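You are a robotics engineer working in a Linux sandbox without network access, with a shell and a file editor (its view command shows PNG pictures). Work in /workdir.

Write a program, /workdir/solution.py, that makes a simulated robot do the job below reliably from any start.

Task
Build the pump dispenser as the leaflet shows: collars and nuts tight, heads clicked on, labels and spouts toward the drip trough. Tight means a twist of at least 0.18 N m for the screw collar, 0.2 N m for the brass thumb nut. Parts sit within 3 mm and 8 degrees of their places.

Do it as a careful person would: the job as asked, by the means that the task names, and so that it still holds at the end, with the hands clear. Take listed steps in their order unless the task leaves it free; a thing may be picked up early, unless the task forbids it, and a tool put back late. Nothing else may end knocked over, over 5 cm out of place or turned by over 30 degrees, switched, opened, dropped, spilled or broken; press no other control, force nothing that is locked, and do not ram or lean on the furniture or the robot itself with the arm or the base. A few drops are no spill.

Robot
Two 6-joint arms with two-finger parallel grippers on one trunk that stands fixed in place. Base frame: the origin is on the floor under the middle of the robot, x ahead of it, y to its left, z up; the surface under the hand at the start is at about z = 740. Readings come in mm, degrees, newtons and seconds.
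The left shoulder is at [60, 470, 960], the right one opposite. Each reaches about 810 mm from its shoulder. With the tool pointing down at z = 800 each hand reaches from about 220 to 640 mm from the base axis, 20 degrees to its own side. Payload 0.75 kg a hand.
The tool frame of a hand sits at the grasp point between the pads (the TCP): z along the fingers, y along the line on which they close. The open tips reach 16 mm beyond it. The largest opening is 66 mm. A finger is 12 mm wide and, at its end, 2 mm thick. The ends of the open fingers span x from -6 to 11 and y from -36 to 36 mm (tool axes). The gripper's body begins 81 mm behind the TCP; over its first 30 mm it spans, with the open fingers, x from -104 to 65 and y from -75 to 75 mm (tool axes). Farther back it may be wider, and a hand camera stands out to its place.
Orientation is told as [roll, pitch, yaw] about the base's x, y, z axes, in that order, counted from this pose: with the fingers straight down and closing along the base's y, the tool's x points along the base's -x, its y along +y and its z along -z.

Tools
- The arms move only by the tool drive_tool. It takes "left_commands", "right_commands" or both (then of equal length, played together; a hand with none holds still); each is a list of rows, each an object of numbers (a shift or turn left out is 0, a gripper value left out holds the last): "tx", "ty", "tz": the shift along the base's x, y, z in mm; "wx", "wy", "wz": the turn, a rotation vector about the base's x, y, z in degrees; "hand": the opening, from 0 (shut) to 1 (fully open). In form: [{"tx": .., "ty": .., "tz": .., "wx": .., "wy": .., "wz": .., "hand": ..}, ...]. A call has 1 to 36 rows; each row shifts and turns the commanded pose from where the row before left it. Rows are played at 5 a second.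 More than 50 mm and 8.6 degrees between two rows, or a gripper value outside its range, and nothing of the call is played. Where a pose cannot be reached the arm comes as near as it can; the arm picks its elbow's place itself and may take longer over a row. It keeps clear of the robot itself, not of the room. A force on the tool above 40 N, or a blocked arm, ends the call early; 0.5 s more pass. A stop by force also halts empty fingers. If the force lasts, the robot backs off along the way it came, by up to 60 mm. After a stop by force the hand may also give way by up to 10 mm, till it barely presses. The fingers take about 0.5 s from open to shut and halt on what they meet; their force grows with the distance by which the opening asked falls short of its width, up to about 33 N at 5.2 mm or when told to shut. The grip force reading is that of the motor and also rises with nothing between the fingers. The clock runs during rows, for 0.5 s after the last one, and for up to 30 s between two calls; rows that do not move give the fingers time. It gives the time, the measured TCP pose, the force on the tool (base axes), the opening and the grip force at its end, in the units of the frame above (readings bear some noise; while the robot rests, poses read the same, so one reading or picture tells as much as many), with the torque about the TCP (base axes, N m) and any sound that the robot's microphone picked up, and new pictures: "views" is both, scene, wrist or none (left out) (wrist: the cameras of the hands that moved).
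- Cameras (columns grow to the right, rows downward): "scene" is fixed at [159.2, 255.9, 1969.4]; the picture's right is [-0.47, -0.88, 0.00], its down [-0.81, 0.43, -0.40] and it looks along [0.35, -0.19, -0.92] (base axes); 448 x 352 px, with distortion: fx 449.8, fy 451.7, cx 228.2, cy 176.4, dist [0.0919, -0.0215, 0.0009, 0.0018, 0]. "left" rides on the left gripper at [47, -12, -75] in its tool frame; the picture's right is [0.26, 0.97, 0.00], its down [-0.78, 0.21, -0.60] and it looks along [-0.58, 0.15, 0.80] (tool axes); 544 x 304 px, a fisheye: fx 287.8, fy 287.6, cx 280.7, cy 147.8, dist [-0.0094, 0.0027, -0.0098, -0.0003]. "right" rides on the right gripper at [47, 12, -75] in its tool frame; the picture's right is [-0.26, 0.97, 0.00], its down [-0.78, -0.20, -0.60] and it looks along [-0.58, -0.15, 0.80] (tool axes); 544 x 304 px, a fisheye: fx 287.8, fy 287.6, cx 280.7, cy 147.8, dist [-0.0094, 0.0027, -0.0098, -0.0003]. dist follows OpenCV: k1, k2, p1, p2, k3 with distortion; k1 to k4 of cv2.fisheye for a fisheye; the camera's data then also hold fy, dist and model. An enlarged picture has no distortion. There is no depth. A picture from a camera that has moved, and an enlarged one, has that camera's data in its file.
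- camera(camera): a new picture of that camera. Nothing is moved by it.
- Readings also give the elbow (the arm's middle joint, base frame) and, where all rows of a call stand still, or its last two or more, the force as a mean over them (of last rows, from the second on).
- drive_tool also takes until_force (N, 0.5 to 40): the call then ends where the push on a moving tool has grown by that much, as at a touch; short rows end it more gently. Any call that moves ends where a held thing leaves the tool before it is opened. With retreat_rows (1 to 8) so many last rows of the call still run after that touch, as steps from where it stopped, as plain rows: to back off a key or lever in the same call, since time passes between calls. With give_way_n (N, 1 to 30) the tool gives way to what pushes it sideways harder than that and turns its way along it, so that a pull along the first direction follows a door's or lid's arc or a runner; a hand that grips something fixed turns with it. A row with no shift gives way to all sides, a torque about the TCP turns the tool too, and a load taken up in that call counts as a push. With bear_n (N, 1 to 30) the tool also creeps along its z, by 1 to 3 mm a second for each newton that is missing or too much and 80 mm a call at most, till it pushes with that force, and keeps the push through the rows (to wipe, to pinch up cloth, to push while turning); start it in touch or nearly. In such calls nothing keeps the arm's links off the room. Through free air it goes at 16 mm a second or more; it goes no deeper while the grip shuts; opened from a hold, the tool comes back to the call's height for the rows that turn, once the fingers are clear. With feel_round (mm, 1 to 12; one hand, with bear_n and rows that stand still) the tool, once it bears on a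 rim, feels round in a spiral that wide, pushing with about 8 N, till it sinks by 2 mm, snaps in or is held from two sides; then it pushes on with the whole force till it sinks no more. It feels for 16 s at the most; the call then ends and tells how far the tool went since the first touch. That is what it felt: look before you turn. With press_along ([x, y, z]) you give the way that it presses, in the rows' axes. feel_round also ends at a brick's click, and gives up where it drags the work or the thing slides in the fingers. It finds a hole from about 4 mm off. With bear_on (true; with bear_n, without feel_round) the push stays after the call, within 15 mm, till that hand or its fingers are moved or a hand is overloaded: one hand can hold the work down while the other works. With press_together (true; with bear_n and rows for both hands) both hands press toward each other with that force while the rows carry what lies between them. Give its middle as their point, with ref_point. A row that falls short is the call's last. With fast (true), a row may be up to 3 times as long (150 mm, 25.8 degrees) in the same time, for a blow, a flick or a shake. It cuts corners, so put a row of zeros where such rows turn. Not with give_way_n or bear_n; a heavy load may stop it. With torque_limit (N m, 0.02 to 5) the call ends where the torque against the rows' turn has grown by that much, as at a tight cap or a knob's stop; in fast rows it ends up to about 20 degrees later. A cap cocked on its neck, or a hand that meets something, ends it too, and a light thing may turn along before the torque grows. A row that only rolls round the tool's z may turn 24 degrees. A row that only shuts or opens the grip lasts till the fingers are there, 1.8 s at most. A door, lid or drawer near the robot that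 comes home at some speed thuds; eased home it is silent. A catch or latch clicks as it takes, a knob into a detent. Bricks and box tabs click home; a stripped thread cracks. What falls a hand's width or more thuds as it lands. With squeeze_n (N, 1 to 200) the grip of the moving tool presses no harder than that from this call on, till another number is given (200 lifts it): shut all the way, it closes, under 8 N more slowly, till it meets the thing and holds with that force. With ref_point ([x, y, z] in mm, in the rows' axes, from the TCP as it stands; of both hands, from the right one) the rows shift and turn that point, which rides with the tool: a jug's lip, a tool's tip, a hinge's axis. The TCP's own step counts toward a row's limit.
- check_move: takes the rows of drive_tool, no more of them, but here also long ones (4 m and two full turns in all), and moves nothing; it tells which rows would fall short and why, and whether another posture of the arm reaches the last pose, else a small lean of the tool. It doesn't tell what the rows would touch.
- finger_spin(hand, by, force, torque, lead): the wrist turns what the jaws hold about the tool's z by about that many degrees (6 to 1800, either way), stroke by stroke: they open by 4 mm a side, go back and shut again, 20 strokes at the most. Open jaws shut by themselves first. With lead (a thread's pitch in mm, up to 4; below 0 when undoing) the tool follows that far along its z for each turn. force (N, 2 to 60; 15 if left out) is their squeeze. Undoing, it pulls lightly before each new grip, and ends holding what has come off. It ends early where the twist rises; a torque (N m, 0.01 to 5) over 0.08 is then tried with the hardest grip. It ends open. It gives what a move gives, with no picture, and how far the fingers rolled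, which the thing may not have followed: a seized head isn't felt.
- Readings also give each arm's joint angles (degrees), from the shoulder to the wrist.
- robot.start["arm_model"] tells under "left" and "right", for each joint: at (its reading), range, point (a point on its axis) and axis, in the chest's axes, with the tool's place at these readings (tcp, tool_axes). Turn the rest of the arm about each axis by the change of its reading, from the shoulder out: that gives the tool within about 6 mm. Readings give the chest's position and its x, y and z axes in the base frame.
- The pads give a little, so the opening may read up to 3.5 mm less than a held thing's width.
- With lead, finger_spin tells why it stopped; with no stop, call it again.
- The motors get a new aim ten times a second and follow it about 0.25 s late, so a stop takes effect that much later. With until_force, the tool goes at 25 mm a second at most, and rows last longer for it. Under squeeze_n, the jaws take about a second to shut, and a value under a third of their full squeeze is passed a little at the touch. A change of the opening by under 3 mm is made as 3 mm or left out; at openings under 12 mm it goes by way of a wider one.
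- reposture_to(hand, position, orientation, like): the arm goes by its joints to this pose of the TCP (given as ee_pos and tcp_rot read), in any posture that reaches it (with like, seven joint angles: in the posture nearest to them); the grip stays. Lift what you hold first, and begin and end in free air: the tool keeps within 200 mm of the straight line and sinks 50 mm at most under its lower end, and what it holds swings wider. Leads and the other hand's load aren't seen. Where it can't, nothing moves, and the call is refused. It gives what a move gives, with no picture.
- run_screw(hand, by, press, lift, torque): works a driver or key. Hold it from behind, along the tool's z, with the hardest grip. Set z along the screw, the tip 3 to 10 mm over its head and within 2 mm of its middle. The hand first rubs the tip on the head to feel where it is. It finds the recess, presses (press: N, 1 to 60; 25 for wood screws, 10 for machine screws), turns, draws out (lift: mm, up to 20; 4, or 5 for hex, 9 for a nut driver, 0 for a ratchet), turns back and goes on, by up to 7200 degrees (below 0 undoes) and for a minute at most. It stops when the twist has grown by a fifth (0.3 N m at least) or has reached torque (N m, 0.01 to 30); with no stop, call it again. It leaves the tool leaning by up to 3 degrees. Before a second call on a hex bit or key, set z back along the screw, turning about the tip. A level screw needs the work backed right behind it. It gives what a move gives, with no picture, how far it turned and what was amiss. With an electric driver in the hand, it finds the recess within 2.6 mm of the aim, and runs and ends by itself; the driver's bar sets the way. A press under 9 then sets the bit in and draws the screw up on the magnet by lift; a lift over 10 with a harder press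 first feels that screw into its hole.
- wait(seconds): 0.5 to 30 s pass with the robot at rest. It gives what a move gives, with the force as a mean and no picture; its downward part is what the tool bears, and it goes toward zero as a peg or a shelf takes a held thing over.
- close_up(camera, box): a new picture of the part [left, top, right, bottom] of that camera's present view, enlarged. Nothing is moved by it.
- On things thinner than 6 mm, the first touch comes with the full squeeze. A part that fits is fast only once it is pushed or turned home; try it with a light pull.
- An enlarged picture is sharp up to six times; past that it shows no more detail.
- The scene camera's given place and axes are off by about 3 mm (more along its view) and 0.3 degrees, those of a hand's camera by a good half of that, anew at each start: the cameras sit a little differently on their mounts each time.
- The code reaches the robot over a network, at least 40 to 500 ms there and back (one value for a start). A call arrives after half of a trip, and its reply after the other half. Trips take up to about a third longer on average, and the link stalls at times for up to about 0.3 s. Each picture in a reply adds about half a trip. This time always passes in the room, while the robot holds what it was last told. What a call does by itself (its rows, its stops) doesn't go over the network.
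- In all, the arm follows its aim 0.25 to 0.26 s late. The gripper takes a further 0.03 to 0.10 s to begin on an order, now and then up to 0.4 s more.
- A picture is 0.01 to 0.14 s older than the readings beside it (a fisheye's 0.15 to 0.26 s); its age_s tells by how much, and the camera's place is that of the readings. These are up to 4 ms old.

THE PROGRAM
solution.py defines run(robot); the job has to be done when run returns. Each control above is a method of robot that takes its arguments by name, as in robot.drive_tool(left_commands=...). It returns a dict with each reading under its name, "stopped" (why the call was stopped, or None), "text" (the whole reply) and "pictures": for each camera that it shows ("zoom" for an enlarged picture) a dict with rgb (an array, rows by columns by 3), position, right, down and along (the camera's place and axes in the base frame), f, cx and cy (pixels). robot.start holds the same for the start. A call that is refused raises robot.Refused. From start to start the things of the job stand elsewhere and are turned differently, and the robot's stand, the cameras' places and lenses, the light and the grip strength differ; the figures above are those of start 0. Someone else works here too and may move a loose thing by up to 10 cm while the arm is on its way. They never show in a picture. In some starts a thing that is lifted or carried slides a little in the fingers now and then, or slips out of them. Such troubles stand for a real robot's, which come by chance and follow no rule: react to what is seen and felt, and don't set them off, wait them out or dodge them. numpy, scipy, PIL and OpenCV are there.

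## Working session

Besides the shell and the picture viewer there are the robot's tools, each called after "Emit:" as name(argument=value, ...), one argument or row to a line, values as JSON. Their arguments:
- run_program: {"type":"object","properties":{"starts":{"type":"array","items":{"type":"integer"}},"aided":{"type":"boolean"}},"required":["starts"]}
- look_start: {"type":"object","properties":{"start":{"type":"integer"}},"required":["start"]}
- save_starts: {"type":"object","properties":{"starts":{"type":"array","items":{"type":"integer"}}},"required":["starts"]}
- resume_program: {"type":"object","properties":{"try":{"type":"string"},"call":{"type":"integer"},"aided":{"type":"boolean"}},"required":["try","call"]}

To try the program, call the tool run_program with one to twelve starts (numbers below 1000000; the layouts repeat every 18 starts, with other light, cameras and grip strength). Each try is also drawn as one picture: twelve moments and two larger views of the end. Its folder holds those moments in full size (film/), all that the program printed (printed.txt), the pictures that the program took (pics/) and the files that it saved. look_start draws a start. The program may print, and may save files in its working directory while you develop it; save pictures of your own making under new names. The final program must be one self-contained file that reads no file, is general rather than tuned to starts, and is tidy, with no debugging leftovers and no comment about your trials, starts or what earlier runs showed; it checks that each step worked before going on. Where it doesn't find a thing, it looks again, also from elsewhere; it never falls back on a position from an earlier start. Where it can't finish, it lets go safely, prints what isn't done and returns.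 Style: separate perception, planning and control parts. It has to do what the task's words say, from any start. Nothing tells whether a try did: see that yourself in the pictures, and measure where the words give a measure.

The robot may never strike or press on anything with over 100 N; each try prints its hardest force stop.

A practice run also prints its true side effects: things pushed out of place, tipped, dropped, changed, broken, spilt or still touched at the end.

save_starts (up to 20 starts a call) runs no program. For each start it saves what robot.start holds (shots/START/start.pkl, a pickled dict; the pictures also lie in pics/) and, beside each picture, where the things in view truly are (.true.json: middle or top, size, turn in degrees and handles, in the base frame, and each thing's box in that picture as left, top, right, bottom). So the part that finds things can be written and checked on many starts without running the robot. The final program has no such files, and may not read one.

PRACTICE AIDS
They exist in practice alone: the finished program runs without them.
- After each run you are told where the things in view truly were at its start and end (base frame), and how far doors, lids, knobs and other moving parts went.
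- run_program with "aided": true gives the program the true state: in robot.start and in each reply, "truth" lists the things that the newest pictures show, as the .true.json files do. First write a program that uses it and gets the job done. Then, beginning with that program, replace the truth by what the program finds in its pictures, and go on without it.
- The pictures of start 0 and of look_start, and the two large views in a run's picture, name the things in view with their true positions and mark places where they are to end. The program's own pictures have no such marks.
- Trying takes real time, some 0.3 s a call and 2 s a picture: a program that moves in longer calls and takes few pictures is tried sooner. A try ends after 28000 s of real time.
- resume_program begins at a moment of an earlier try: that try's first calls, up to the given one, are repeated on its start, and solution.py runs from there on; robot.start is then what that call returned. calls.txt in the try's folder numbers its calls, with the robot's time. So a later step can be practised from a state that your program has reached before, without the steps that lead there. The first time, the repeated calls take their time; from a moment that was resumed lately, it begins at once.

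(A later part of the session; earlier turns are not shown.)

```bash
cd /workdir && cat src/a_geometry.py src/b_parts.py
```

```text
"""Builds the pump dispenser with two soft arms.

The left arm pulls the stand into its own reach and assembles the parts in the leaflet's order;
the right arm passes it the parts that lie too far off. Every grasp and every fit is aimed by
matching edge models of the parts to the hand camera's picture.

Units are millimetres, degrees and newtons; a pose is a 4 x 4 matrix.
"""
import contextlib
import copy
import functools
import itertools
from dataclasses import dataclass, replace

import cv2
import numpy as np
from scipy.spatial.transform import Rotation

# ======================================================================================
# Geometry
# ======================================================================================

TABLE_Z = 740.0
TABLE_AREA = np.array([(225.0, -570.0), (830.0, 630.0)])      # where things are laid out
TABLE_TOP = np.array([(200.0, -650.0), (900.0, 700.0)])       # where they may roll
UP = np.array([0.0, 0.0, 1.0])


def unit(v):
    v = np.asarray(v, float)
    return v / np.maximum(np.linalg.norm(v, axis=-1, keepdims=True), 1e-9)


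def wrap(angle, period=360.0):
    return (angle + period / 2) % period - period / 2


def turn(vector):
    """The rotation matrix of a rotation vector."""
    return cv2.Rodrigues(np.radians(np.asarray(vector, float)))[0]


def turn_vector(rotation):
    return Rotation.from_matrix(rotation).as_rotvec(degrees=True)


def pose_of(position=(0, 0, 0), rotation=None):
    pose = np.eye(4)
    pose[:3, 3] = position
    if rotation is not None:
        pose[:3, :3] = rotation
    return pose


def upright(x, y, z=TABLE_Z, yaw=0.0):
    return pose_of((x, y, z), turn((0, 0, yaw)))


def inverse(pose):
    return pose_of(-pose[:3, :3].T @ pose[:3, 3], pose[:3, :3].T)


def apply(pose, points):
    return np.asarray(points, float) @ pose[:3, :3].T + pose[:3, 3]


def shifted(pose, shift):
    return pose_of(pose[:3, 3] + shift, pose[:3, :3])


def spun(pose, angle):
    return pose @ pose_of(rotation=turn(angle * UP))


def yaw_of(pose):
    return np.degrees(np.arctan2(pose[1, 0], pose[0, 0]))


def tilt_of(pose):
    return np.degrees(np.arccos(np.clip(pose[2, 2], -1, 1)))


def heading(vector):
    return np.degrees(np.arctan2(vector[1], vector[0]))


def twist_about(pivot, twist):
    """The motion that shifts a pivot by twist[:3] and turns about it by twist[3:]."""
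    rotation = turn(twist[3:])
    return pose_of(pivot + twist[:3] - rotation @ pivot, rotation)


def twist_between(start, end, pivot=None):
    """The twist about a pivot (the start's origin, unless given) that leads from start to end."""
    pivot = start[:3, 3] if pivot is None else pivot
    motion = end @ inverse(start)
    return np.r_[apply(motion, pivot) - pivot, turn_vector(motion[:3, :3])]


def lever(pose, pivot):
    """The matrix that turns a twist in a pose's own axes into a twist about the pivot."""
    rotation = pose[:3, :3]
    swing = np.radians(np.cross(rotation.T, pivot - pose[:3, 3]).T)
    return np.block([[rotation, swing], [np.zeros((3, 3)), rotation]])


def blend(start, end, share):
    return twist_about(start[:3, 3], share * twist_between(start, end)) @ start


def table_grid(step, area=TABLE_AREA):
    x, y = np.meshgrid(*(np.arange(low, high + 1, step) for low, high in np.transpose(area)))
    return np.c_[x.ravel(), y.ravel(), np.full(x.size, TABLE_Z)]


def around(point, radius):
    return np.clip(point[:2], *TABLE_TOP) + np.array([(-radius,), (radius,)])


def corners_of(box):
    return np.array(list(itertools.product(*np.transpose(box))), float)


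def hoops(start, end, radius, count):
    """Rings of points along a rod."""
    angles = np.linspace(0, 2 * np.pi, 10, endpoint=False)
    ring = radius * np.c_[np.cos(angles), np.sin(angles)] @ np.linalg.svd((end - start)[None])[2][1:]
    return [centre + ring for centre in np.linspace(start, end, count)]


class Shape:
    """The edges that a thing shows in a picture, and the boxes and rods that it fills."""

    SPACING = 2.5

    def __init__(self, dark=False):
        self.dark = dark
        self.points = np.zeros((0, 3))
        self.tangents = np.zeros((0, 3))
        self.radii = np.zeros(0)
        self.boxes = []
        self.rods = []

    def _add(self, points, tangents, radius):
        self.points = np.vstack([self.points, points])
        self.tangents = np.vstack([self.tangents, np.broadcast_to(tangents, points.shape)])
        self.radii = np.r_[self.radii, np.full(len(points), radius)]

    def line(self, start, end, radius=0.0):
        """A straight edge; with a radius, the two outlines of a rod about that line."""
        start, end = np.array(start, float), np.array(end, float)
        count = max(3, round(np.linalg.norm(end - start) / self.SPACING))
        points = start + (np.arange(count)[:, None] + 0.5) / count * (end - start)
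        for side in (radius, -radius) if radius else (0.0,):
            self._add(points, unit(end - start), side)

    def loop(self, corners, radius=0.0):
        for start, end in zip(corners, corners[1:] + corners[:1]):
            self.line(start, end, radius)

    def frame(self, x, y, z, half_x, half_y, radius=0.0):
        signs = ((1, 1), (1, -1), (-1, -1), (-1, 1))
        self.loop([(x + i * half_x, y + j * half_y, z) for i, j in signs], radius)

    def ring(self, x, y, z, radius):
        angles = np.linspace(0, 2 * np.pi, max(12, round(radius * 4)), endpoint=False)
        cos, sin, zero = np.cos(angles), np.sin(angles), 0 * angles
        self._add(np.c_[x + radius * cos, y + radius * sin, z + zero], np.c_[-sin, cos, zero], 0.0)

    def fill(self, x, y, low, high, half_x, half_y):
        self.boxes.append([(x - half_x, y - half_y, low), (x + half_x, y + half_y, high)])

    def box(self, x, y, low, high, half_x, half_y, solid=True):
        for z in (low, high):
            self.frame(x, y, z, half_x, half_y)
        for i, j in itertools.product((-half_x, half_x), (-half_y, half_y)):
            self.line((x + i, y + j, low), (x + i, y + j, high))
        if solid:
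            self.fill(x, y, low, high, half_x, half_y)

    def rod(self, start, end, radius):
        self.line(start, end, radius)
        self.rods.append((np.array(start, float), np.array(end, float), radius))

    def cylinder(self, x, y, low, high, radius):
        self.rod((x, y, low), (x, y, high), radius)
        self.ring(x, y, low, radius)
        self.ring(x, y, high, radius)

    def rounded_box(self, low, high, half_x, half_y, radius):
        a, b = half_x - radius, half_y - radius
        corners = [(a, b), (a, -b), (-a, -b), (-a, b)]
        for corner, following in zip(corners, corners[1:] + corners[:1]):
            self.rod((*corner, low + radius), (*corner, high - radius), radius)
            for z in (low + radius, high - radius):
                self.rod((*corner, z), (*following, z), radius)
        self.fill(0, 0, low, high, a, b)
        self.fill(0, 0, low + radius, high - radius, half_x, b)
        self.fill(0, 0, low + radius, high - radius, a, half_y)

    def skin(self):
        """Points on the surface, a few millimetres apart."""
        clouds = [self.points[self.radii == 0]]
        for start, end, radius in self.rods:
            clouds += hoops(start, end, radius, 2 + int(np.linalg.norm(end - start) / 8))
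        for low, high in np.array(self.boxes):
            grid = np.array(list(itertools.product(*map(np.linspace, low, high, 2 + (high - low).astype(int) // 14))))
            clouds.append(grid[np.any((grid == low) | (grid == high), axis=1)])
        cloud = np.vstack(clouds)
        return cloud[np.unique(np.floor(cloud / 4), axis=0, return_index=True)[1]]

    def hulls(self):
        """Convex point sets that cover it."""
        return ([corners_of(box) for box in self.boxes]
                + [np.vstack(hoops(start, end, radius, 2)) for start, end, radius in self.rods])

    def middle(self):
        return (self.skin.min(0) + self.skin.max(0)) / 2

    def radius(self):
        return np.linalg.norm(self.skin - self.middle, axis=1).max() + 1

    def core(self):
        """Some sixty points spread through the inside."""
        random = np.random.default_rng(0)
        clouds = [random.uniform(low, high, (1 + int(np.prod(np.subtract(high, low)) / 50), 3))
                  for low, high in self.boxes]
        for start, end, radius in self.rods:
            count = 1 + int(np.linalg.norm(end - start) * radius / 2)
            across = np.linalg.svd((end - start)[None])[2][1:]
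            clouds.append(np.linspace(start, end, count) + random.uniform(-0.7, 0.7, (count, 2)) @ across * radius)
        return random.permutation(np.vstack(clouds))[:60]

    def edges(self, eye):
        """Edge points as seen from the eye, and the direction across each edge."""
        sight = eye - self.points
        sight -= self.tangents * np.sum(sight * self.tangents, axis=1, keepdims=True)
        across = unit(np.cross(self.tangents, sight))
        radii = self.radii[:, None]
        lean = np.minimum(np.abs(radii) / (np.linalg.norm(sight, axis=1, keepdims=True) + 1e-6), 1)
        points = self.points + radii * np.sqrt(1 - lean ** 2) * across
        return points + np.abs(radii) * lean * unit(sight), across

    def depth(self, eye, rays, shrink=0.15):
        """How far each ray from the eye runs until it meets the shape (inf if it misses)."""
        nearest = np.full(len(rays), np.inf)
        slopes = 1 / np.where(np.abs(rays) < 1e-9, 1e-9, rays).T
        for low, high in self.boxes:
            a = (np.add(low, shrink) - eye)[:, None] * slopes
            b = (np.subtract(high, shrink) - eye)[:, None] * slopes
            enter, leave = np.minimum(a, b).max(0), np.maximum(a, b).min(0)
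            nearest = np.where((enter < leave) & (leave > 0), np.minimum(nearest, enter), nearest)
        for start, end, radius in self.rods:
            length = np.linalg.norm(end - start)
            axis, offset = (end - start) / length, eye - start
            rise, height = rays @ axis + 1e-9, offset @ axis
            a, b = 1 - rise ** 2 + 1e-8, rays @ offset - rise * height
            gap = b * b - a * (offset @ offset - height ** 2 - (radius - shrink) ** 2)
            root = np.sqrt(np.maximum(gap, 0))
            foot, top = -height / rise, (length - height) / rise
            enter = np.maximum((-b - root) / a, np.minimum(foot, top))
            leave = np.minimum((-b + root) / a, np.maximum(foot, top))
            nearest = np.where((enter < leave) & (leave > 0), np.minimum(nearest, enter), nearest)
        return nearest


# ======================================================================================
# The parts. Each frame lies under the part's middle, with -x toward label, spout or trough.
# ======================================================================================

PLATE_TOP, RAIL_TOP, POCKET_TOP, POST_TOP, STUD_TOP = 10.0, 15.0, 44.0, 122.0, 144.0
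ROW_X, SEAT_X = 20.0, -34.0         # the row of pockets and posts; the trough's seat
POCKET_YS, POST_YS = (66.0, 0.0, -66.0), (112.0, -112.0)
NECK_TOP, STEM_TOP, TUBE_LENGTH = 106.0, 39.0, 95.0
LABEL = np.array([-22.3, 0.0, 68.0])        # the middle of the print on a flask
SLEEVE_YS, SLEEVE_TOP = (60.0, 0.0, -60.0), 109.0
CRADLE_TOP, BAR_THICKNESS = 18.0, 8.0
BAR_WEB = 7.3       # beside its middle hole: pads that close further than this have rolled the bar square to them


def stand_shape():
    shape = Shape()
    shape.box(-0.4, 0, 2, PLATE_TOP, 56.5, 127.5)
    for y in POCKET_YS:
        shape.box(ROW_X, y, PLATE_TOP, POCKET_TOP, 25.8, 25.8, solid=False)
        shape.frame(ROW_X, y, POCKET_TOP, 23.1, 23.1)
        for wall in (-24.5, 24.5):
            shape.fill(ROW_X + wall, y, PLATE_TOP, POCKET_TOP, 1.3, 25.8)
            shape.fill(ROW_X, y + wall, PLATE_TOP, POCKET_TOP, 25.8, 1.3)
        shape.loop([(ROW_X - 26, y + dy, z) for dy, z in ((-22, 29.7), (22, 29.7), (22, 43.5), (-22, 43.5))])
    for y, side in zip(POST_YS, (1, -1)):
        shape.cylinder(ROW_X, y, PLATE_TOP, POST_TOP, 6.5)
        shape.rod((ROW_X, y, POST_TOP), (ROW_X, y, STUD_TOP), 2.9)
        rail = [(SEAT_X + x, side * end) for x, end in ((-17.8, 30), (-17.8, 96.3), (17.8, 96.3), (17.8, 30))]
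        for z, (start, end) in itertools.product((PLATE_TOP, RAIL_TOP), zip(rail, rail[1:])):
            shape.line((*start, z), (*end, z))
        for x, middle, half_x, half_y in ((-19, 63, 1.2, 33), (19, 63, 1.2, 33), (0, 97.5, 20.2, 1.2)):
            shape.fill(SEAT_X + x, side * middle, PLATE_TOP - 1, RAIL_TOP, half_x, half_y)
    return shape


def trough_shape():
    shape = Shape(dark=True)
    shape.box(0, 0, 2.7, 17.3, 16.4, 89)
    shape.box(0, 0, 2.7, 17.3, 10.4, 95)
    for x, y in itertools.product((-10.4, 10.4), (-89, 89)):
        shape.cylinder(x, y, 2.7, 17.3, 6)
    return shape


def flask_shape():
    shape = Shape()
    shape.rounded_box(0, 92, 22, 22, 5)
    shape.cylinder(0, 0, 92, NECK_TOP, 11.8)
    shape.ring(0, 0, NECK_TOP, 9)
    shape.loop([(-22.1, y, z) for y, z in ((-16.7, 42), (16.7, 42), (16.7, 82.5), (-16.7, 82.5))])
    return shape


def tube_shape():
    """The frame lies under the flange."""
    shape = Shape()
    for low, high, radius in ((0, 2, 12), (2, 16.5, 6.4), (19, STEM_TOP, 3.9)):
        shape.cylinder(0, 0, low, high, radius)
    shape.rod((0, 0, -28), (0, 0, -1), 7.5)
    shape.rod((0, 0, -TUBE_LENGTH), (0, 0, -36), 3)
    return shape


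def collar_shape():
    shape = Shape(dark=True)
    shape.cylinder(0, 0, 0, 17, 16)
    return shape


def bar_shape():
    shape = Shape()
    shape.box(0, 0, 0, BAR_THICKNESS, 16, 125, solid=False)
    for side in (-1, 1):
        for x, y, half_x, half_y in ((12, 0, 4, 125), (0, 33, 16, 25), (0, 99.5, 16, 25.5)):
            shape.fill(side * x, side * y, 0, BAR_THICKNESS, half_x, half_y)
    for y in POCKET_YS + POST_YS:
        shape.ring(0, y, BAR_THICKNESS, 8.7 if y in POCKET_YS else 3.4)
    return shape


def nut_shape():
    shape = Shape()
    shape.cylinder(0, 0, 5, 14.4, 12.9)
    shape.cylinder(0, 0, 0, 5, 6.9)
    shape.ring(0, 0, 15, 3.3)
    return shape


def head_shape():
    shape = Shape(dark=True)
    shape.cylinder(0, 0, 0, 21.2, 11.4)
    shape.rod((-10.4, 0, 18.1), (-39.7, 0, 18.1), 3.8)
    shape.rod((-39.7, 0, 18.1), (-46.2, 0, 10.8), 3.8)
    return shape


def rack_shape():
    shape = Shape()
    shape.box(0, 0, 0, 7, 28, 85)
    for y in SLEEVE_YS:
        shape.cylinder(0, y, 7, SLEEVE_TOP, 13)
    return shape


def cradle_shape():
    shape = Shape()
    shape.box(0, 0, 0, 4, 22, 72)
    for y in (-66, 66):
        shape.box(0, y, 4, CRADLE_TOP, 22, 6)
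    return shape


def leaflet_shape():
    """A sheet that stands on its long edge."""
    shape = Shape()
    shape.loop([(0, 210, 0), (0, -210, 0), (0, -210, 299), (0, 210, 299)])
    shape.fill(0.5, 0, 0, 299, 0.5, 210)
    return shape


# Colours against the table's: bounds on log green, log red / green and log blue / green.
GREY = ((-0.55, -0.11, 0.08), (0.15, 0.0, 0.26))
SLATE = ((-1.1, -0.22, 0.1), (-0.2, -0.085, 0.4))
BLACK = ((-9.0, -0.16, 0.0), (-0.55, 0.06, 0.5))
WHITE = ((-0.12, -0.1, 0.045), (9.0, 0.03, 0.3))
ORANGE = ((-1.2, 0.26, -9.0), (0.2, 9.0, -0.1))
GREEN = ((-1.2, -9.0, -0.5), (0.2, -0.22, 0.2))
BRASS = ((-1.2, 0.05, -9.0), (0.4, 0.3, -0.35))
WOOD = ((-1.0, 0.08, -0.4), (0.0, 0.3, -0.05))


@dataclass(frozen=True)
class Handle:
    """Where the pads close on a part."""
    point: tuple
    width: float
    approach: float             # the opening on the way there
    release: float              # the opening to let go of it


@dataclass(frozen=True, eq=False)
class Kind:
    name: str
    shape: Shape
    colour: tuple
    span: float = 360.0         # the range of turns about z that are told apart; 0 if round
    handles: tuple = ()         # the usual one, then those for awkward cases
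    rests: tuple = (np.eye(4),)     # its poses on a table at the origin: as laid out, then as fallen
    lift: float = 25.0          # how far it has to rise to come free
    thread: float = 0.0         # how far it sinks in a turn
    tight: float = 0.0          # N m
    flat: tuple = ()            # two radii between which its top is flat and its underside is not
    score: float = 0.5          # how well it has to match to count as found


def lying(height, *turns):
    return pose_of(height * UP, functools.reduce(np.matmul, map(turn, turns)))


STANDING, SIDEWAYS, OVER = np.eye(4), (0, 90, 0), (0, 180, 0)
STAND = Kind("stand", stand_shape(), GREY, score=0.42)
TROUGH = Kind("drip trough", trough_shape(), BLACK, 180, (Handle((0, 0, 17.5), 33, 55, 39),), score=0.68)
SHAMPOO = Kind("shampoo flask", flask_shape(), ORANGE, 360, (Handle((0, 0, 101), 24, 46, 31),),
               (STANDING, lying(22, (0, -90, 0))), score=0.57)
CONDITIONER = replace(SHAMPOO, name="conditioner flask", colour=WHITE)
BODY_WASH = replace(SHAMPOO, name="body wash flask", colour=GREEN)
TUBE = Kind("dip tube", tube_shape(), WHITE, 0, (Handle((0, 0, 11), 13, 44, 22),), (lying(12, (0, 84.6, 0)),),
            lift=TUBE_LENGTH + 8)
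COLLAR = Kind("screw collar", collar_shape(), BLACK, 0, (Handle((0, 0, 11), 32, 54, 39),),
              (STANDING, lying(16, SIDEWAYS), lying(17, OVER)), thread=3, tight=0.18, flat=(9.5, 13.8), score=0.68)
BAR = Kind("locking bar", bar_shape(), GREY, 180,
           (Handle((0, 0, 5), 32, 54, 41), *(Handle((x, 0, 4), 10, 22, 19) for x in (-11.5, 11.5))),
           (pose_of(CRADLE_TOP * UP), STANDING), score=0.62)
NUT = Kind("thumb nut", nut_shape(), BRASS, 0, (Handle((0, 0, 10), 25.5, 47, 37),),
           (STANDING, lying(12.9, SIDEWAYS), lying(15, OVER)), thread=1, tight=0.2, flat=(5.5, 10.5))
HEAD = Kind("pump head", head_shape(), BLACK, 360, (Handle((0, 0, 11), 23, 45, 32), Handle((0, 0, 5), 23, 36, 30)),
            (STANDING, lying(11.4, SIDEWAYS), lying(22.5, OVER),
             lying(11.4, SIDEWAYS, (0, 0, 99.5)), lying(11.4, SIDEWAYS, (0, 0, -99.5))), score=0.68)
RACK = Kind("tube rack", rack_shape(), SLATE, 180, score=0.45)
CRADLE = Kind("bar rest", cradle_shape(), WOOD, 180)
LEAFLET = Kind("leaflet", leaflet_shape(), WHITE, 60, rests=(lying(0, (0, 30, 0)),))
FLASKS = (SHAMPOO, CONDITIONER, BODY_WASH)      # from left to right, as on the leaflet


# ======================================================================================
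# The robot
# ======================================================================================

SIDES = {"left": -1, "right": 1}
TOOL_DOWN = np.diag([-1.0, 1.0, -1.0])
UPPER_ARM, FOREARM, HAND_LENGTH = np.array([59.55, 0.0, 300.0]), 300.0, 200.0
FULL_OPENING, TIP_Z = 66.0, 16.0

# Convex hulls of a shut finger in the tool frame.
BLADE = np.array([(8.8, -0.2, 16), (8.8, 0.8, 16), (-1.2, -0.3, 16.1), (-29.5, 7.4, -68.5),
                  (24.9, 39.7, -68.5), (24.9, 9, -68.5), (-29.5, 39.7, -68.5)])
KNUCKLE = np.array([(17.7 + 10.5 * np.cos(a), y, -50.5 + 10.5 * np.sin(a))
                    for a in np.radians(range(-90, 91, 30)) for y in (6, 25)]
                   + [(x, y, -80) for x in (-20, 18) for y in (8, 34)])
# The gripper's rail, its two cameras and the wrist as boxes in the tool frame.
HAND_BOXES = np.array([[(-38, -75, -150), (38, 75, -68)], [(-104, -28, -150), (0, 28, -81)],
                       [(0, -32, -120), (66, 32, -66)], [(-40, -45, -245), (40, 45, -150)]])


def shoulder(side):
    return np.array([60.0, -470.0 * SIDES[side], 960.0])


def links(side, joints):
    """The pose of each link; the last one is the tool."""
    roll, pitch = SIDES[side] * UP, np.array([0.0, 1.0, 0.0])
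    offsets = (shoulder(side), 0 * UP, UPPER_ARM, FOREARM * UP, 0 * UP, HAND_LENGTH * UP)
    steps = [pose_of(offset, turn(angle * axis))
             for offset, axis, angle in zip(offsets, (roll, pitch, pitch, roll, pitch, roll), joints)]
    return list(itertools.accumulate(steps, np.matmul))


def tool_pose(side, joints):
    return links(side, joints)[-1]


def jacobian(side, joints, pivot=None):
    """The tool's twist about a pivot (the TCP, unless given) for each degree of each joint."""
    poses = links(side, joints)
    pivot = poses[-1][:3, 3] if pivot is None else pivot
    axes = np.array([pose[:3, 1] if i in (1, 2, 4) else SIDES[side] * pose[:3, 2] for i, pose in enumerate(poses)])
    return np.c_[np.radians(np.cross(axes, [pivot - pose[:3, 3] for pose in poses])), axes].T


def joints_for(side, pose):
    """The elbow-up, wrist-down posture for a tool pose; the arm is straight if that is too far."""
    wrist = pose[:3, 3] - HAND_LENGTH * pose[:3, 2] - shoulder(side)
    upper, bend = np.linalg.norm(UPPER_ARM), np.arctan2(UPPER_ARM[0], UPPER_ARM[2])
    elbow = np.arccos(np.clip((wrist @ wrist - upper ** 2 - FOREARM ** 2) / (2 * upper * FOREARM), -1, 1))
    swing = np.arctan2(wrist[1], wrist[0])
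    lift = (np.arctan2(np.hypot(wrist[0], wrist[1]), wrist[2])
            - np.arctan2(FOREARM * np.sin(elbow), upper + FOREARM * np.cos(elbow)))
    rest = (turn(np.degrees((0, 0, swing))) @ turn(np.degrees((0, lift + elbow, 0)))).T @ pose[:3, :3]
    sign = SIDES[side]
    return np.degrees([sign * swing, lift - bend, elbow + bend, sign * np.arctan2(rest[1, 2], rest[0, 2]),
                       np.arccos(np.clip(rest[2, 2], -1, 1)), sign * np.arctan2(rest[2, 1], -rest[2, 0])])


def gravity_load(side, joints):
    """The hand's lever on each joint, in metres: the joints sag in proportion to it."""
    weight_at = apply(tool_pose(side, joints), (0, 0, -HAND_LENGTH / 2))
    return -np.degrees(jacobian(side, joints, weight_at)[2]) / 1000


def finger_hulls(opening):
    return [(hull + (0, opening / 2, 0)) * (1, side, 1) for hull in (BLADE, KNUCKLE) for side in (-1, 1)]


def hand_hulls(opening):
    return [corners_of(box) for box in HAND_BOXES] + finger_hulls(opening)


def arm_hulls(side, joints, opening):
    """Convex point sets that cover the whole arm."""
    *poses, tool = links(side, joints)
    base, elbow, wrist = (pose[:3, 3] for pose in poses[1:4])
    ball = 58 * unit(np.delete(list(itertools.product((-1, 0, 1), repeat=3)), 13, axis=0))
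    spine = (base - 150 * UP, base, elbow, wrist)
    return ([np.r_[start + ball, end + ball] for start, end in zip(spine, spine[1:])]
            + [apply(tool, hull) for hull in hand_hulls(opening)])


def finger_shape(opening):
    """The edges of the fingers that stand out in their own hand's camera."""
    shape = Shape()
    for near, outer, far, far_base, outer_base, *_ in finger_hulls(opening)[:2]:
        shape.line(near, far)
        shape.line(far, far + 0.55 * (far_base - far))
        shape.line(outer, outer + 0.45 * (outer_base - outer))
    return shape


def hand_distance(points, opening):
    """How far the nearest of some points in the tool frame is from the hand."""
    x, y, z = points[:, 0], np.abs(points[:, 1]) - opening / 2, points[:, 2]
    back = TIP_Z - z
    gaps = [np.c_[np.maximum(0.98 * (x - 9 - 0.24 * back), 0.95 * (-x - 1.5 - 0.33 * back)),
                  np.maximum(-y, 0.91 * (y - 1.5 - 0.46 * back)), np.maximum(-back, back - 90)]]
    gaps += [np.maximum(low - points, points - high) for low, high in HAND_BOXES]
    gaps = np.vstack(gaps)
    return np.min(np.linalg.norm(np.maximum(gaps, 0), axis=1) + np.minimum(gaps.max(1), 0), initial=np.inf)
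```

```bash
cd /workdir && cat src/c_view.py src/d_world.py
```

```text
# ======================================================================================
# Perception: pictures and edge matching
# ======================================================================================

class View:
    """A picture with its lens. Points and rays are in the camera's own frame."""

    def __init__(self, picture):
        self.rgb = np.ascontiguousarray(picture["rgb"], np.uint8)
        axes = np.column_stack([picture[name] for name in ("right", "down", "along")])
        self.pose = pose_of(picture["position"], Rotation.from_matrix(axes).as_matrix())
        self.focal = np.array([picture["f"], picture.get("fy", picture["f"])])
        self.centre = np.array([picture["cx"], picture["cy"]])
        self.fisheye = picture.get("model") == "fisheye"
        self.distortion = np.array(picture.get("dist", np.zeros(5)), float)
        self.size = np.array(self.rgb.shape[1::-1])
        self.hidden = np.zeros(self.rgb.shape[:2], bool)
        lab = cv2.cvtColor(self.rgb.astype(np.float32) / 255, cv2.COLOR_RGB2Lab)
        self.lab = cv2.GaussianBlur(lab, (0, 0), 0.7)
        self.maps = None

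    def crop(self, pixels, border):
        """The part of the view around some pixels."""
        low = np.clip(pixels.min(0) - border, 0, self.size - 16).astype(int)
        high = np.clip(pixels.max(0) + border, low + 16, self.size).astype(int)
        part = copy.copy(self)
        part.rgb, part.lab, part.hidden = (np.ascontiguousarray(layer[low[1]:high[1], low[0]:high[0]])
                                           for layer in (self.rgb, self.lab, self.hidden))
        part.centre, part.size, part.maps = self.centre - low, high - low, None
        return part

    def cover(self, hulls):
        """A mask of the pixels that convex point sets cover."""
        mask = np.zeros(self.hidden.shape, np.uint8)
        for hull in hulls:
            points = ((hull[:, None] + hull[None]) / 2).reshape(-1, 3) if self.fisheye else hull
            points = points[points[:, 2] > (-20 if self.fisheye else 20)]
            if len(points):
                pixels = np.clip(np.round(self.project(points)), -9000, 9000).astype(np.int32)
                cv2.fillConvexPoly(mask, cv2.convexHull(pixels), 1)
        return mask

    def project(self, points):
        x, y, z = np.moveaxis(np.asarray(points, float), -1, 0)
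        k = self.distortion
        if self.fisheye:
            off_axis = np.hypot(x, y) + 1e-9
            angle = np.arctan2(off_axis, z)
            r2 = np.minimum(angle, 1.3) ** 2
            scale = angle * (1 + r2 * (k[0] + r2 * (k[1] + r2 * (k[2] + r2 * k[3])))) / off_axis
            u, v = x * scale, y * scale
        else:
            x, y = x / np.maximum(z, 1), y / np.maximum(z, 1)
            r2 = np.minimum(x * x + y * y, 1.5)
            scale = 1 + r2 * (k[0] + r2 * (k[1] + r2 * k[4]))
            u = x * scale + 2 * k[2] * x * y + k[3] * (r2 + 2 * x * x)
            v = y * scale + k[2] * (r2 + 2 * y * y) + 2 * k[3] * x * y
        return np.stack([u, v], axis=-1) * self.focal + self.centre

    def shows(self, pixels, border=4):
        """Which pixels lie in the picture and are not covered by the robot."""
        inside = np.all((pixels >= border) & (pixels < self.size - 1 - border), axis=-1)
        return inside & ~self.pick(self.hidden, pixels)

    def pick(self, layer, pixels):
        whole = np.clip(np.round(pixels), 0, self.size - 1).astype(int)
        return layer[whole[..., 1], whole[..., 0]]

    def sample(self, pixels):
        """Lab colours at a two-dimensional array of pixels."""
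        return cv2.remap(self.lab, pixels.astype(np.float32), None, cv2.INTER_LINEAR,
                         borderMode=cv2.BORDER_REPLICATE)


@dataclass
class Outline:
    """The edge points of some bodies that a view shows."""
    points: np.ndarray      # in the bodies' common frame
    pixels: np.ndarray
    normals: np.ndarray     # across the edge, in the picture
    polarity: np.ndarray    # +1 or -1 where it gets brighter or darker along the normal, else 0
    owner: np.ndarray       # which body
    index: np.ndarray       # which of that body's points

    def __len__(self):
        return len(self.points)

    @property
    def breadth(self):
        """How far the pixels spread in their narrowest direction."""
        return np.linalg.svd(self.pixels - self.pixels.mean(0), compute_uv=False)[1] / np.sqrt(len(self))

    def only(self, chosen):
        return Outline(*(values[chosen] for values in vars(self).values()))


def in_sight(eye, points, screens):
    """Which points none of the (shape, pose) screens hides from the eye."""
    distance = np.linalg.norm(points - eye, axis=1)
    rays, free = unit(points - eye), np.ones(len(points), bool)
    for shape, pose in screens:
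        middle = apply(pose, shape.middle) - eye
        near = free & (middle @ middle - (rays @ middle) ** 2 < shape.radius ** 2)
        if near.any():
            depth = shape.depth(apply(inverse(pose), eye), rays[near] @ pose[:3, :3])
            free[near] = depth > distance[near] - 0.3
    return free


def outline(view, camera, bodies, screens=()):
    """Projects the edges of (shape, pose) bodies, leaving out what bodies or screens cover."""
    eye, to_camera, columns = camera[:3, 3], inverse(camera), []
    for number, (shape, pose) in enumerate(bodies):
        local_eye = apply(inverse(pose), eye)
        points, across = shape.edges(local_eye)
        polarity = np.zeros(len(points))
        if shape.dark:
            for side in (-1, 1):
                rays = unit(points + side * 0.8 * across - local_eye)
                polarity -= side * np.isfinite(shape.depth(local_eye, rays))
        pixels, ahead, beside = (view.project(apply(to_camera @ pose, points + step))
                                 for step in (0, 0.3 * shape.tangents, 0.3 * across))
        normals = unit((ahead - pixels)[:, ::-1] * (1, -1))
        normals *= np.sign(np.sum(normals * (beside - pixels), axis=1, keepdims=True))
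        index = np.flatnonzero(view.shows(pixels) & ((polarity != 0) | (not shape.dark)))
        columns.append((apply(pose, points[index]), pixels[index], normals[index], polarity[index],
                        np.full(len(index), number), index))
    seen = Outline(*(np.concatenate(column) for column in zip(*columns)))
    return seen.only(in_sight(eye, seen.points, [*bodies, *screens]))


def find_edges(view, seen, reach):
    """For each outline point: the offset to the best edge along its normal, and its clarity."""
    steps = np.arange(-np.ceil(reach) - 2, np.ceil(reach) + 3)
    line = seen.pixels[:, None] + steps[None, :, None] * seen.normals[:, None]
    along = seen.normals[:, None, ::-1] * (1, -1)
    profile = sum(view.sample(line + side * along) for side in (-1.5, 0, 1.5)) / 3
    slope = (profile[:, 2:] - profile[:, :-2]) / 2
    polarity = seen.polarity[:, None]
    strength = np.where(polarity == 0, np.linalg.norm(slope, axis=2), polarity * slope[..., 0] / 1.5)
    before, peak, after = strength[:, :-2], strength[:, 1:-1], strength[:, 2:]
    offsets = steps[2:-2] + 0.5 * (before - after) / np.minimum(before - 2 * peak + after, -1e-6)
    clarity = np.where((peak >= before) & (peak > after), np.clip((peak - 0.5) / (np.abs(peak) + 0.7), 0, 1), 0)
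    best = np.argmax(clarity * np.exp(-(steps[2:-2] / reach) ** 2), axis=1)
    rows = np.arange(len(seen))
    return np.clip(offsets[rows, best], -reach - 1, reach + 1), clarity[rows, best]


@dataclass
class Match:
    """How bodies have to move to lie on a picture's edges."""
    motion: np.ndarray
    pivot: np.ndarray
    information: np.ndarray     # inverse covariance of the twist about the pivot
    pull: np.ndarray            # information times the twist that the edges alone ask for
    seen: Outline
    agreement: np.ndarray       # 0 to 1 for each point

    @property
    def quality(self):
        return self.agreement.sum() / (len(self.seen) + 3)


def edge_slopes(view, camera, seen, pivot):
    """By how many pixels each edge point moves along its normal for each unit of twist."""
    to_camera = inverse(camera)
    slopes = np.column_stack([
        np.sum((view.project(apply(to_camera, seen.points + 0.1 * axis)) - seen.pixels) * seen.normals, 1) * 10
        for axis in np.eye(3)])
    return np.c_[slopes, np.radians(np.cross(seen.points - pivot, slopes))]


def refine(view, camera, bodies, pivot, covariance, screens=(), twist=None, reaches=(6, 4, 3, 2, 2)):
    """Moves the bodies onto the nearest edges; the covariance tells how far they may be off."""
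    prior = np.linalg.inv(covariance)
    twist = np.zeros(6) if twist is None else np.array(twist, float)
    for reach in reaches:
        motion = twist_about(pivot, twist)
        seen = outline(view, camera, [(shape, motion @ pose) for shape, pose in bodies], screens)
        if len(seen) < 6:
            return Match(motion, pivot, np.zeros((6, 6)), np.zeros(6), seen, np.zeros(len(seen)))
        offsets, clarity = find_edges(view, seen, reach)
        slopes = edge_slopes(view, camera, seen, pivot + twist[:3])
        step = np.zeros(6)
        for scale in (0.8, 0.5, 0.35):
            weights = clarity / (1 + ((offsets - slopes @ step) / (scale * reach)) ** 2) ** 2
            information = slopes.T @ (weights[:, None] * slopes)
            step = np.linalg.solve(information + prior, slopes.T @ (weights * offsets) - prior @ twist)
        twist += step
    agreement = np.minimum(2 * clarity, 1) * np.exp(-((offsets - slopes @ step) / 1.2) ** 2)
    return Match(twist_about(pivot, twist), pivot, information, (information + prior) @ twist, seen, agreement)


DIRECTIONS = 12


def edge_maps(view):
    """How clearly each pixel lies near an edge of each direction: any edge, then dark to bright."""
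    if view.maps is None:
        du, dv = (cv2.Sobel(view.lab, cv2.CV_32F, *order, scale=1 / 8) for order in ((1, 0), (0, 1)))
        uu, vv, uv = (du * du).sum(2), (dv * dv).sum(2), (du * dv).sum(2)
        strength = np.sqrt(np.hypot(uu - vv, 2 * uv))
        crest = strength / (cv2.dilate(strength, np.ones((5, 5))) + 1e-3)
        clarity = np.clip((strength - 0.5) / (strength + 0.7), 0, 1) * crest
        angle, light_angle = 0.5 * np.arctan2(2 * uv, uu - vv), np.arctan2(dv[..., 0], du[..., 0])
        light = np.hypot(du[..., 0], dv[..., 0])
        light = light / (light + 3) * crest
        steps = (np.arange(2 * DIRECTIONS) * np.pi / DIRECTIONS).astype(np.float32)
        layers = [clarity * np.square(np.square(np.square(np.cos(angle - a)))) for a in steps[:DIRECTIONS]]
        layers += [light * np.square(np.square(np.maximum(np.cos(light_angle - a), 0))) for a in steps]
        view.maps = np.stack([np.pad(np.where(view.hidden, np.float32(0.1),
                                              cv2.blur(cv2.dilate(layer, np.ones((3, 3))), (3, 3))),
                                     1, constant_values=0.1) for layer in layers])
    return view.maps


def search(view, camera, bodies, pivot, spans, variants=(np.zeros(6),), screens=(), keep=3):
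    """Tries each variant twist with all shares (-1 to 1) of the two span twists; gives the best."""
    maps, to_camera, found = edge_maps(view), inverse(camera), []
    for variant in variants:
        motion = twist_about(pivot, variant)
        seen = outline(view, camera, [(shape, motion @ pose) for shape, pose in bodies], screens)
        if len(seen) < 8:
            continue
        seen = seen.only(np.unique(np.linspace(0, len(seen) - 1, 350).astype(int)))
        flows = [10 * (view.project(apply(to_camera @ twist_about(pivot, span / 10), seen.points)) - seen.pixels)
                 for span in spans]
        counts = [int(np.clip(np.median(np.linalg.norm(flow, axis=1)) / 2, 1, 35)) for flow in flows]
        a, b = np.meshgrid(*(np.linspace(-1, 1, 2 * count + 1, dtype=np.float32) for count in counts))
        u, v = (np.clip(seen.pixels[:, i] + 1.5 + a[..., None] * flows[0][:, i] + b[..., None] * flows[1][:, i],
                        0, view.size[i] + 1).astype(int) for i in (0, 1))
        facing = seen.normals * np.where(seen.polarity < 0, -1, 1)[:, None]
        layer = np.round(np.arctan2(facing[:, 1], facing[:, 0]) * DIRECTIONS / np.pi).astype(int)
        layer = np.where(seen.polarity == 0, layer % DIRECTIONS, DIRECTIONS + layer % (2 * DIRECTIONS))
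        score = maps[layer, v, u].sum(2) / np.float32(len(seen) + 5)
        for i, j in np.argwhere((score >= cv2.dilate(score, np.ones((5, 5)))) & (score > 0.8 * score.max())):
            found.append((score[i, j], variant + a[i, j] * spans[0] + b[i, j] * spans[1]))
    return [twist for _, twist in sorted(found, key=lambda item: -item[0])[:keep]]


def match(view, camera, bodies, pivot, covariance, spans, variants=(np.zeros(6),), screens=(), keep=3):
    """A wide search, then the best of the refined candidates."""
    twists = search(view, camera, bodies, pivot, np.array(spans, float), variants, screens, keep)
    return max((refine(view, camera, bodies, pivot, covariance, screens, twist) for twist in twists or [None]),
               key=lambda result: result.quality)


def fit(view, camera, bodies, screens, seen, pivot, covariance):
    """Matches bodies, searching as widely as the covariance of their twist calls for."""
    root = np.linalg.cholesky(covariance)
    _, spread, directions = np.linalg.svd(edge_slopes(view, camera, seen, pivot) @ root, full_matrices=False)
    spread, directions = spread / np.sqrt(len(seen)), directions @ root.T
    if spread[0] < 1.2:
        return refine(view, camera, bodies, pivot, covariance, screens, reaches=(4, 3, 2))
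    counts = np.minimum(np.round(spread[2:4] * 0.8), (4, 2)).astype(int)
    shares = itertools.product(*(2.5 * np.arange(-count, count + 1) / (count + 0.5) for count in counts))
    variants = [np.array(share) @ directions[2:4] for share in shares]
    part = view.crop(seen.pixels, 6 * spread[0] + 12)
    return match(part, camera, bodies, pivot, covariance, 3 * directions[:2], variants, screens, 2 + counts[1])


# ======================================================================================
# Perception: where everything is, and how well that is known
# ======================================================================================

CREEP = (0.05, 0.05, 0.02, 0.02, 0.02, 0.04)      # how far a thing may move unnoticed during a call


class Frame:
    """A pose on a parent. Its error is a twist in its own axes, one block of the world's filter."""

    def __init__(self, world, parent, local, errors):
        self.parent, self.local, self.block = parent, local, world.allocate(errors)
        world.frames.append(self)

    @property
    def pose(self):
        return self.parent.pose @ self.local if self.parent else self.local

    @property
    def position(self):
        return self.pose[:3, 3]

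    @property
    def root(self):
        return self.parent.root if self.parent else self

    def add_slopes(self, slopes, pivot, sign):
        slopes[:, self.block] += sign * lever(self.pose, pivot)
        if self.parent:
            self.parent.add_slopes(slopes, pivot, sign)

    def correct(self, change):
        self.local = self.local @ twist_about(np.zeros(3), change[self.block])


class Thing(Frame):
    def __init__(self, world, kind):
        super().__init__(world, None, np.eye(4), np.ones(6))
        self.kind, self.lost, self.fitted = kind, True, False
        self.handle = kind.handles[0] if kind.handles else None
        self.haunts = []        # (parent, local pose) pairs that it may have dropped into
        world.things.append(self)

    @property
    def known(self):
        return not self.lost and (not isinstance(self.parent, Thing) or self.parent.known)

    @property
    def loose(self):
        return self.handle is not None and self.parent is None

    @property
    def body(self):
        return self.kind.shape, self.pose

    @property
    def skin(self):
        return apply(self.pose, self.kind.shape.skin)

    @property
    def grip_point(self):
        return apply(self.pose, self.handle.point)


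class Hand(Frame):
    """The true tool pose: the joint readings, plus offsets and flex, plus passing slack in the base's axes."""

    OFFSETS = (1.2, 0.7, 0.9, 3.0, 2.5, 2.5)
    FLEX = (0.01, 1.5, 1.5, 6.0, 6.0, 0.01)
    SLACK = np.array([1.5, 1.5, 1.5, 0.5, 0.5, 0.5])

    def __init__(self, world, side, start):
        super().__init__(world, None, np.eye(4), self.SLACK)
        self.side, self.held = side, None
        self.failures = []      # postures in which a move or a grasp went wrong
        self.calibration, self.joint_block = np.zeros(12), world.allocate(self.OFFSETS + self.FLEX)
        self.read(start)
        mount = inverse(self.reading) @ View(start["pictures"][side]).pose
        self.camera = Frame(world, self, mount, (1.3, 1.3, 1.3, 0.15, 0.15, 0.15))

    def read(self, reply):
        rotation = Rotation.from_euler("xyz", reply[self.side + "_tcp_rot"], degrees=True).as_matrix()
        self.reading = pose_of(reply[self.side + "_ee_pos"], rotation @ TOOL_DOWN)
        self.opening = reply[self.side + "_width"]
        self.push = reply[self.side + "_ft_force"][2]
        self.twist = -self.reading[:3, 2] @ reply[self.side + "_torque"]
        rounded = np.delete(reply[self.side + "_joint angles"], 2).astype(float)
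        slopes = jacobian(self.side, rounded)
        miss = twist_between(tool_pose(self.side, rounded), self.reading)
        self.joints = rounded + np.linalg.solve(slopes.T @ slopes + np.eye(6), slopes.T @ miss)
        self.load = gravity_load(self.side, self.joints)
        self.locate()

    def locate(self):
        self.true_joints = self.joints + self.calibration[:6] + self.calibration[6:] * self.load
        self.flange = tool_pose(self.side, self.true_joints)

    @property
    def pose(self):
        return pose_of(self.flange[:3, 3] + self.local[:3, 3], self.local[:3, :3] @ self.flange[:3, :3])

    def readings_for(self, pose):
        """The joint readings at which the tool truly has that pose."""
        flange = pose_of(pose[:3, 3] - self.local[:3, 3], self.local[:3, :3].T @ pose[:3, :3])
        joints = joints_for(self.side, flange) - self.calibration[:6]
        return joints - self.calibration[6:] * gravity_load(self.side, joints)

    def add_slopes(self, slopes, pivot, sign):
        slopes[:, self.block] += sign * lever(pose_of(self.position), pivot)
        columns = jacobian(self.side, self.true_joints, pivot)
        slopes[:, self.joint_block] += sign * np.c_[columns, columns * self.load]

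    def correct(self, change):
        super().correct(change)
        self.calibration += change[self.joint_block]
        self.locate()


class World:
    """A Kalman filter over the things, the hands and the cameras."""

    def __init__(self, start):
        self.covariance, self.frames, self.things = np.zeros((0, 0)), [], []
        self.hands = {side: Hand(self, side, start) for side in SIDES}
        self.overview = View(start["pictures"]["scene"])
        self.scene = Frame(self, None, self.overview.pose, (3, 3, 6, 0.3, 0.3, 0.3))

    def allocate(self, errors):
        size = len(self.covariance)
        self.covariance = np.pad(self.covariance, (0, len(errors)))
        self.covariance[size:, size:] = np.diag(np.square(errors))
        return slice(size, size + len(errors))

    def all(self, *kinds):
        return [thing for thing in self.things if thing.known and (thing.kind in kinds or not kinds)]

    def on_floor(self, spots, thing):
        """Spots on the table, raised onto the stand's plate or the rack's where a part would lie on these."""
        spots = spots.copy()
        for holder in self.all(STAND, RACK) if thing.handle else ():
            low, high = holder.kind.shape.boxes[0]
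            local = apply(inverse(holder.pose), spots)[:, :2]
            spots[np.all((local > low[:2]) & (local < high[:2]), axis=1), 2] += high[2]
        return spots

    def read(self, reply):
        """Takes new joint readings. Things creep, and the farther an arm went, the less of its slack is left."""
        for thing in self.things:
            self.covariance[thing.block, thing.block] += np.diag(np.square(CREEP))
        for hand in self.hands.values():
            before = hand.joints
            hand.read(reply)
            travel = np.linalg.norm((hand.joints - before) * (1, 1, 1, 1, 1, 0.1))
            kept = np.exp(-travel / 60 - min(travel, 1) / 50)
            hand.local = blend(np.eye(4), hand.local, kept)
            self.covariance[hand.block] *= kept
            self.covariance[:, hand.block] *= kept
            self.covariance[hand.block, hand.block] += np.diag((1 - kept ** 2) * hand.SLACK ** 2)

    def slopes(self, frame, reference, pivot):
        """How the twist of a frame against a reference depends on the filter's errors."""
        slopes = np.zeros((6, len(self.covariance)))
        for member, sign in ((frame, 1), (reference, -1)):
            if member:
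                member.add_slopes(slopes, pivot, sign)
        return slopes

    def doubt(self, frame, reference, pivot):
        slopes = self.slopes(frame, reference, pivot)
        return slopes @ self.covariance @ slopes.T

    def measure(self, frame, reference, pivot, information, pull):
        """Takes in a twist of a frame against a reference; pull is information times twist."""
        slopes = self.slopes(frame, reference, pivot)
        shared = self.covariance @ slopes.T
        gain = shared @ np.linalg.inv(np.eye(6) + information @ slopes @ shared)
        covariance = self.covariance - gain @ information @ shared.T
        self.covariance = (covariance + covariance.T) / 2
        change = gain @ pull
        for member in self.frames:
            member.correct(change)

    def loosen(self, thing, errors, about=None):
        """Allows for a thing having moved, by errors along and about the base's axes or a pose's."""
        about = pose_of(thing.position) if about is None else about
        spread = lever(inverse(thing.pose) @ about, np.zeros(3)) * errors
        self.covariance[thing.block, thing.block] += spread @ spread.T

    def put(self, thing, parent, local, errors):
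        """Forgets what was known of a thing's pose and sets it anew."""
        thing.parent, thing.local, thing.lost = parent, local, False
        self.covariance[thing.block] = self.covariance[:, thing.block] = 0
        self.loosen(thing, errors)

    def hand_over(self, thing, parent, spin=0.0):
        """Lets a thing ride on a new parent from where it is now, with its model spun about its axis."""
        pose, carry = spun(thing.pose, spin), np.eye(len(self.covariance))
        carry[thing.block] = lever(pose, thing.position).T @ self.slopes(thing, parent, thing.position)
        self.covariance = carry @ self.covariance @ carry.T
        thing.parent, thing.local = parent, inverse(parent.pose) @ pose if parent else pose

    def constrain(self, thing, reference, pose, errors):
        """Takes in that a thing has a pose, within errors along and about the base's axes."""
        information = np.diag(1 / np.square(errors))
        self.measure(thing, reference, thing.position, information, information @ twist_between(thing.pose, pose))
```

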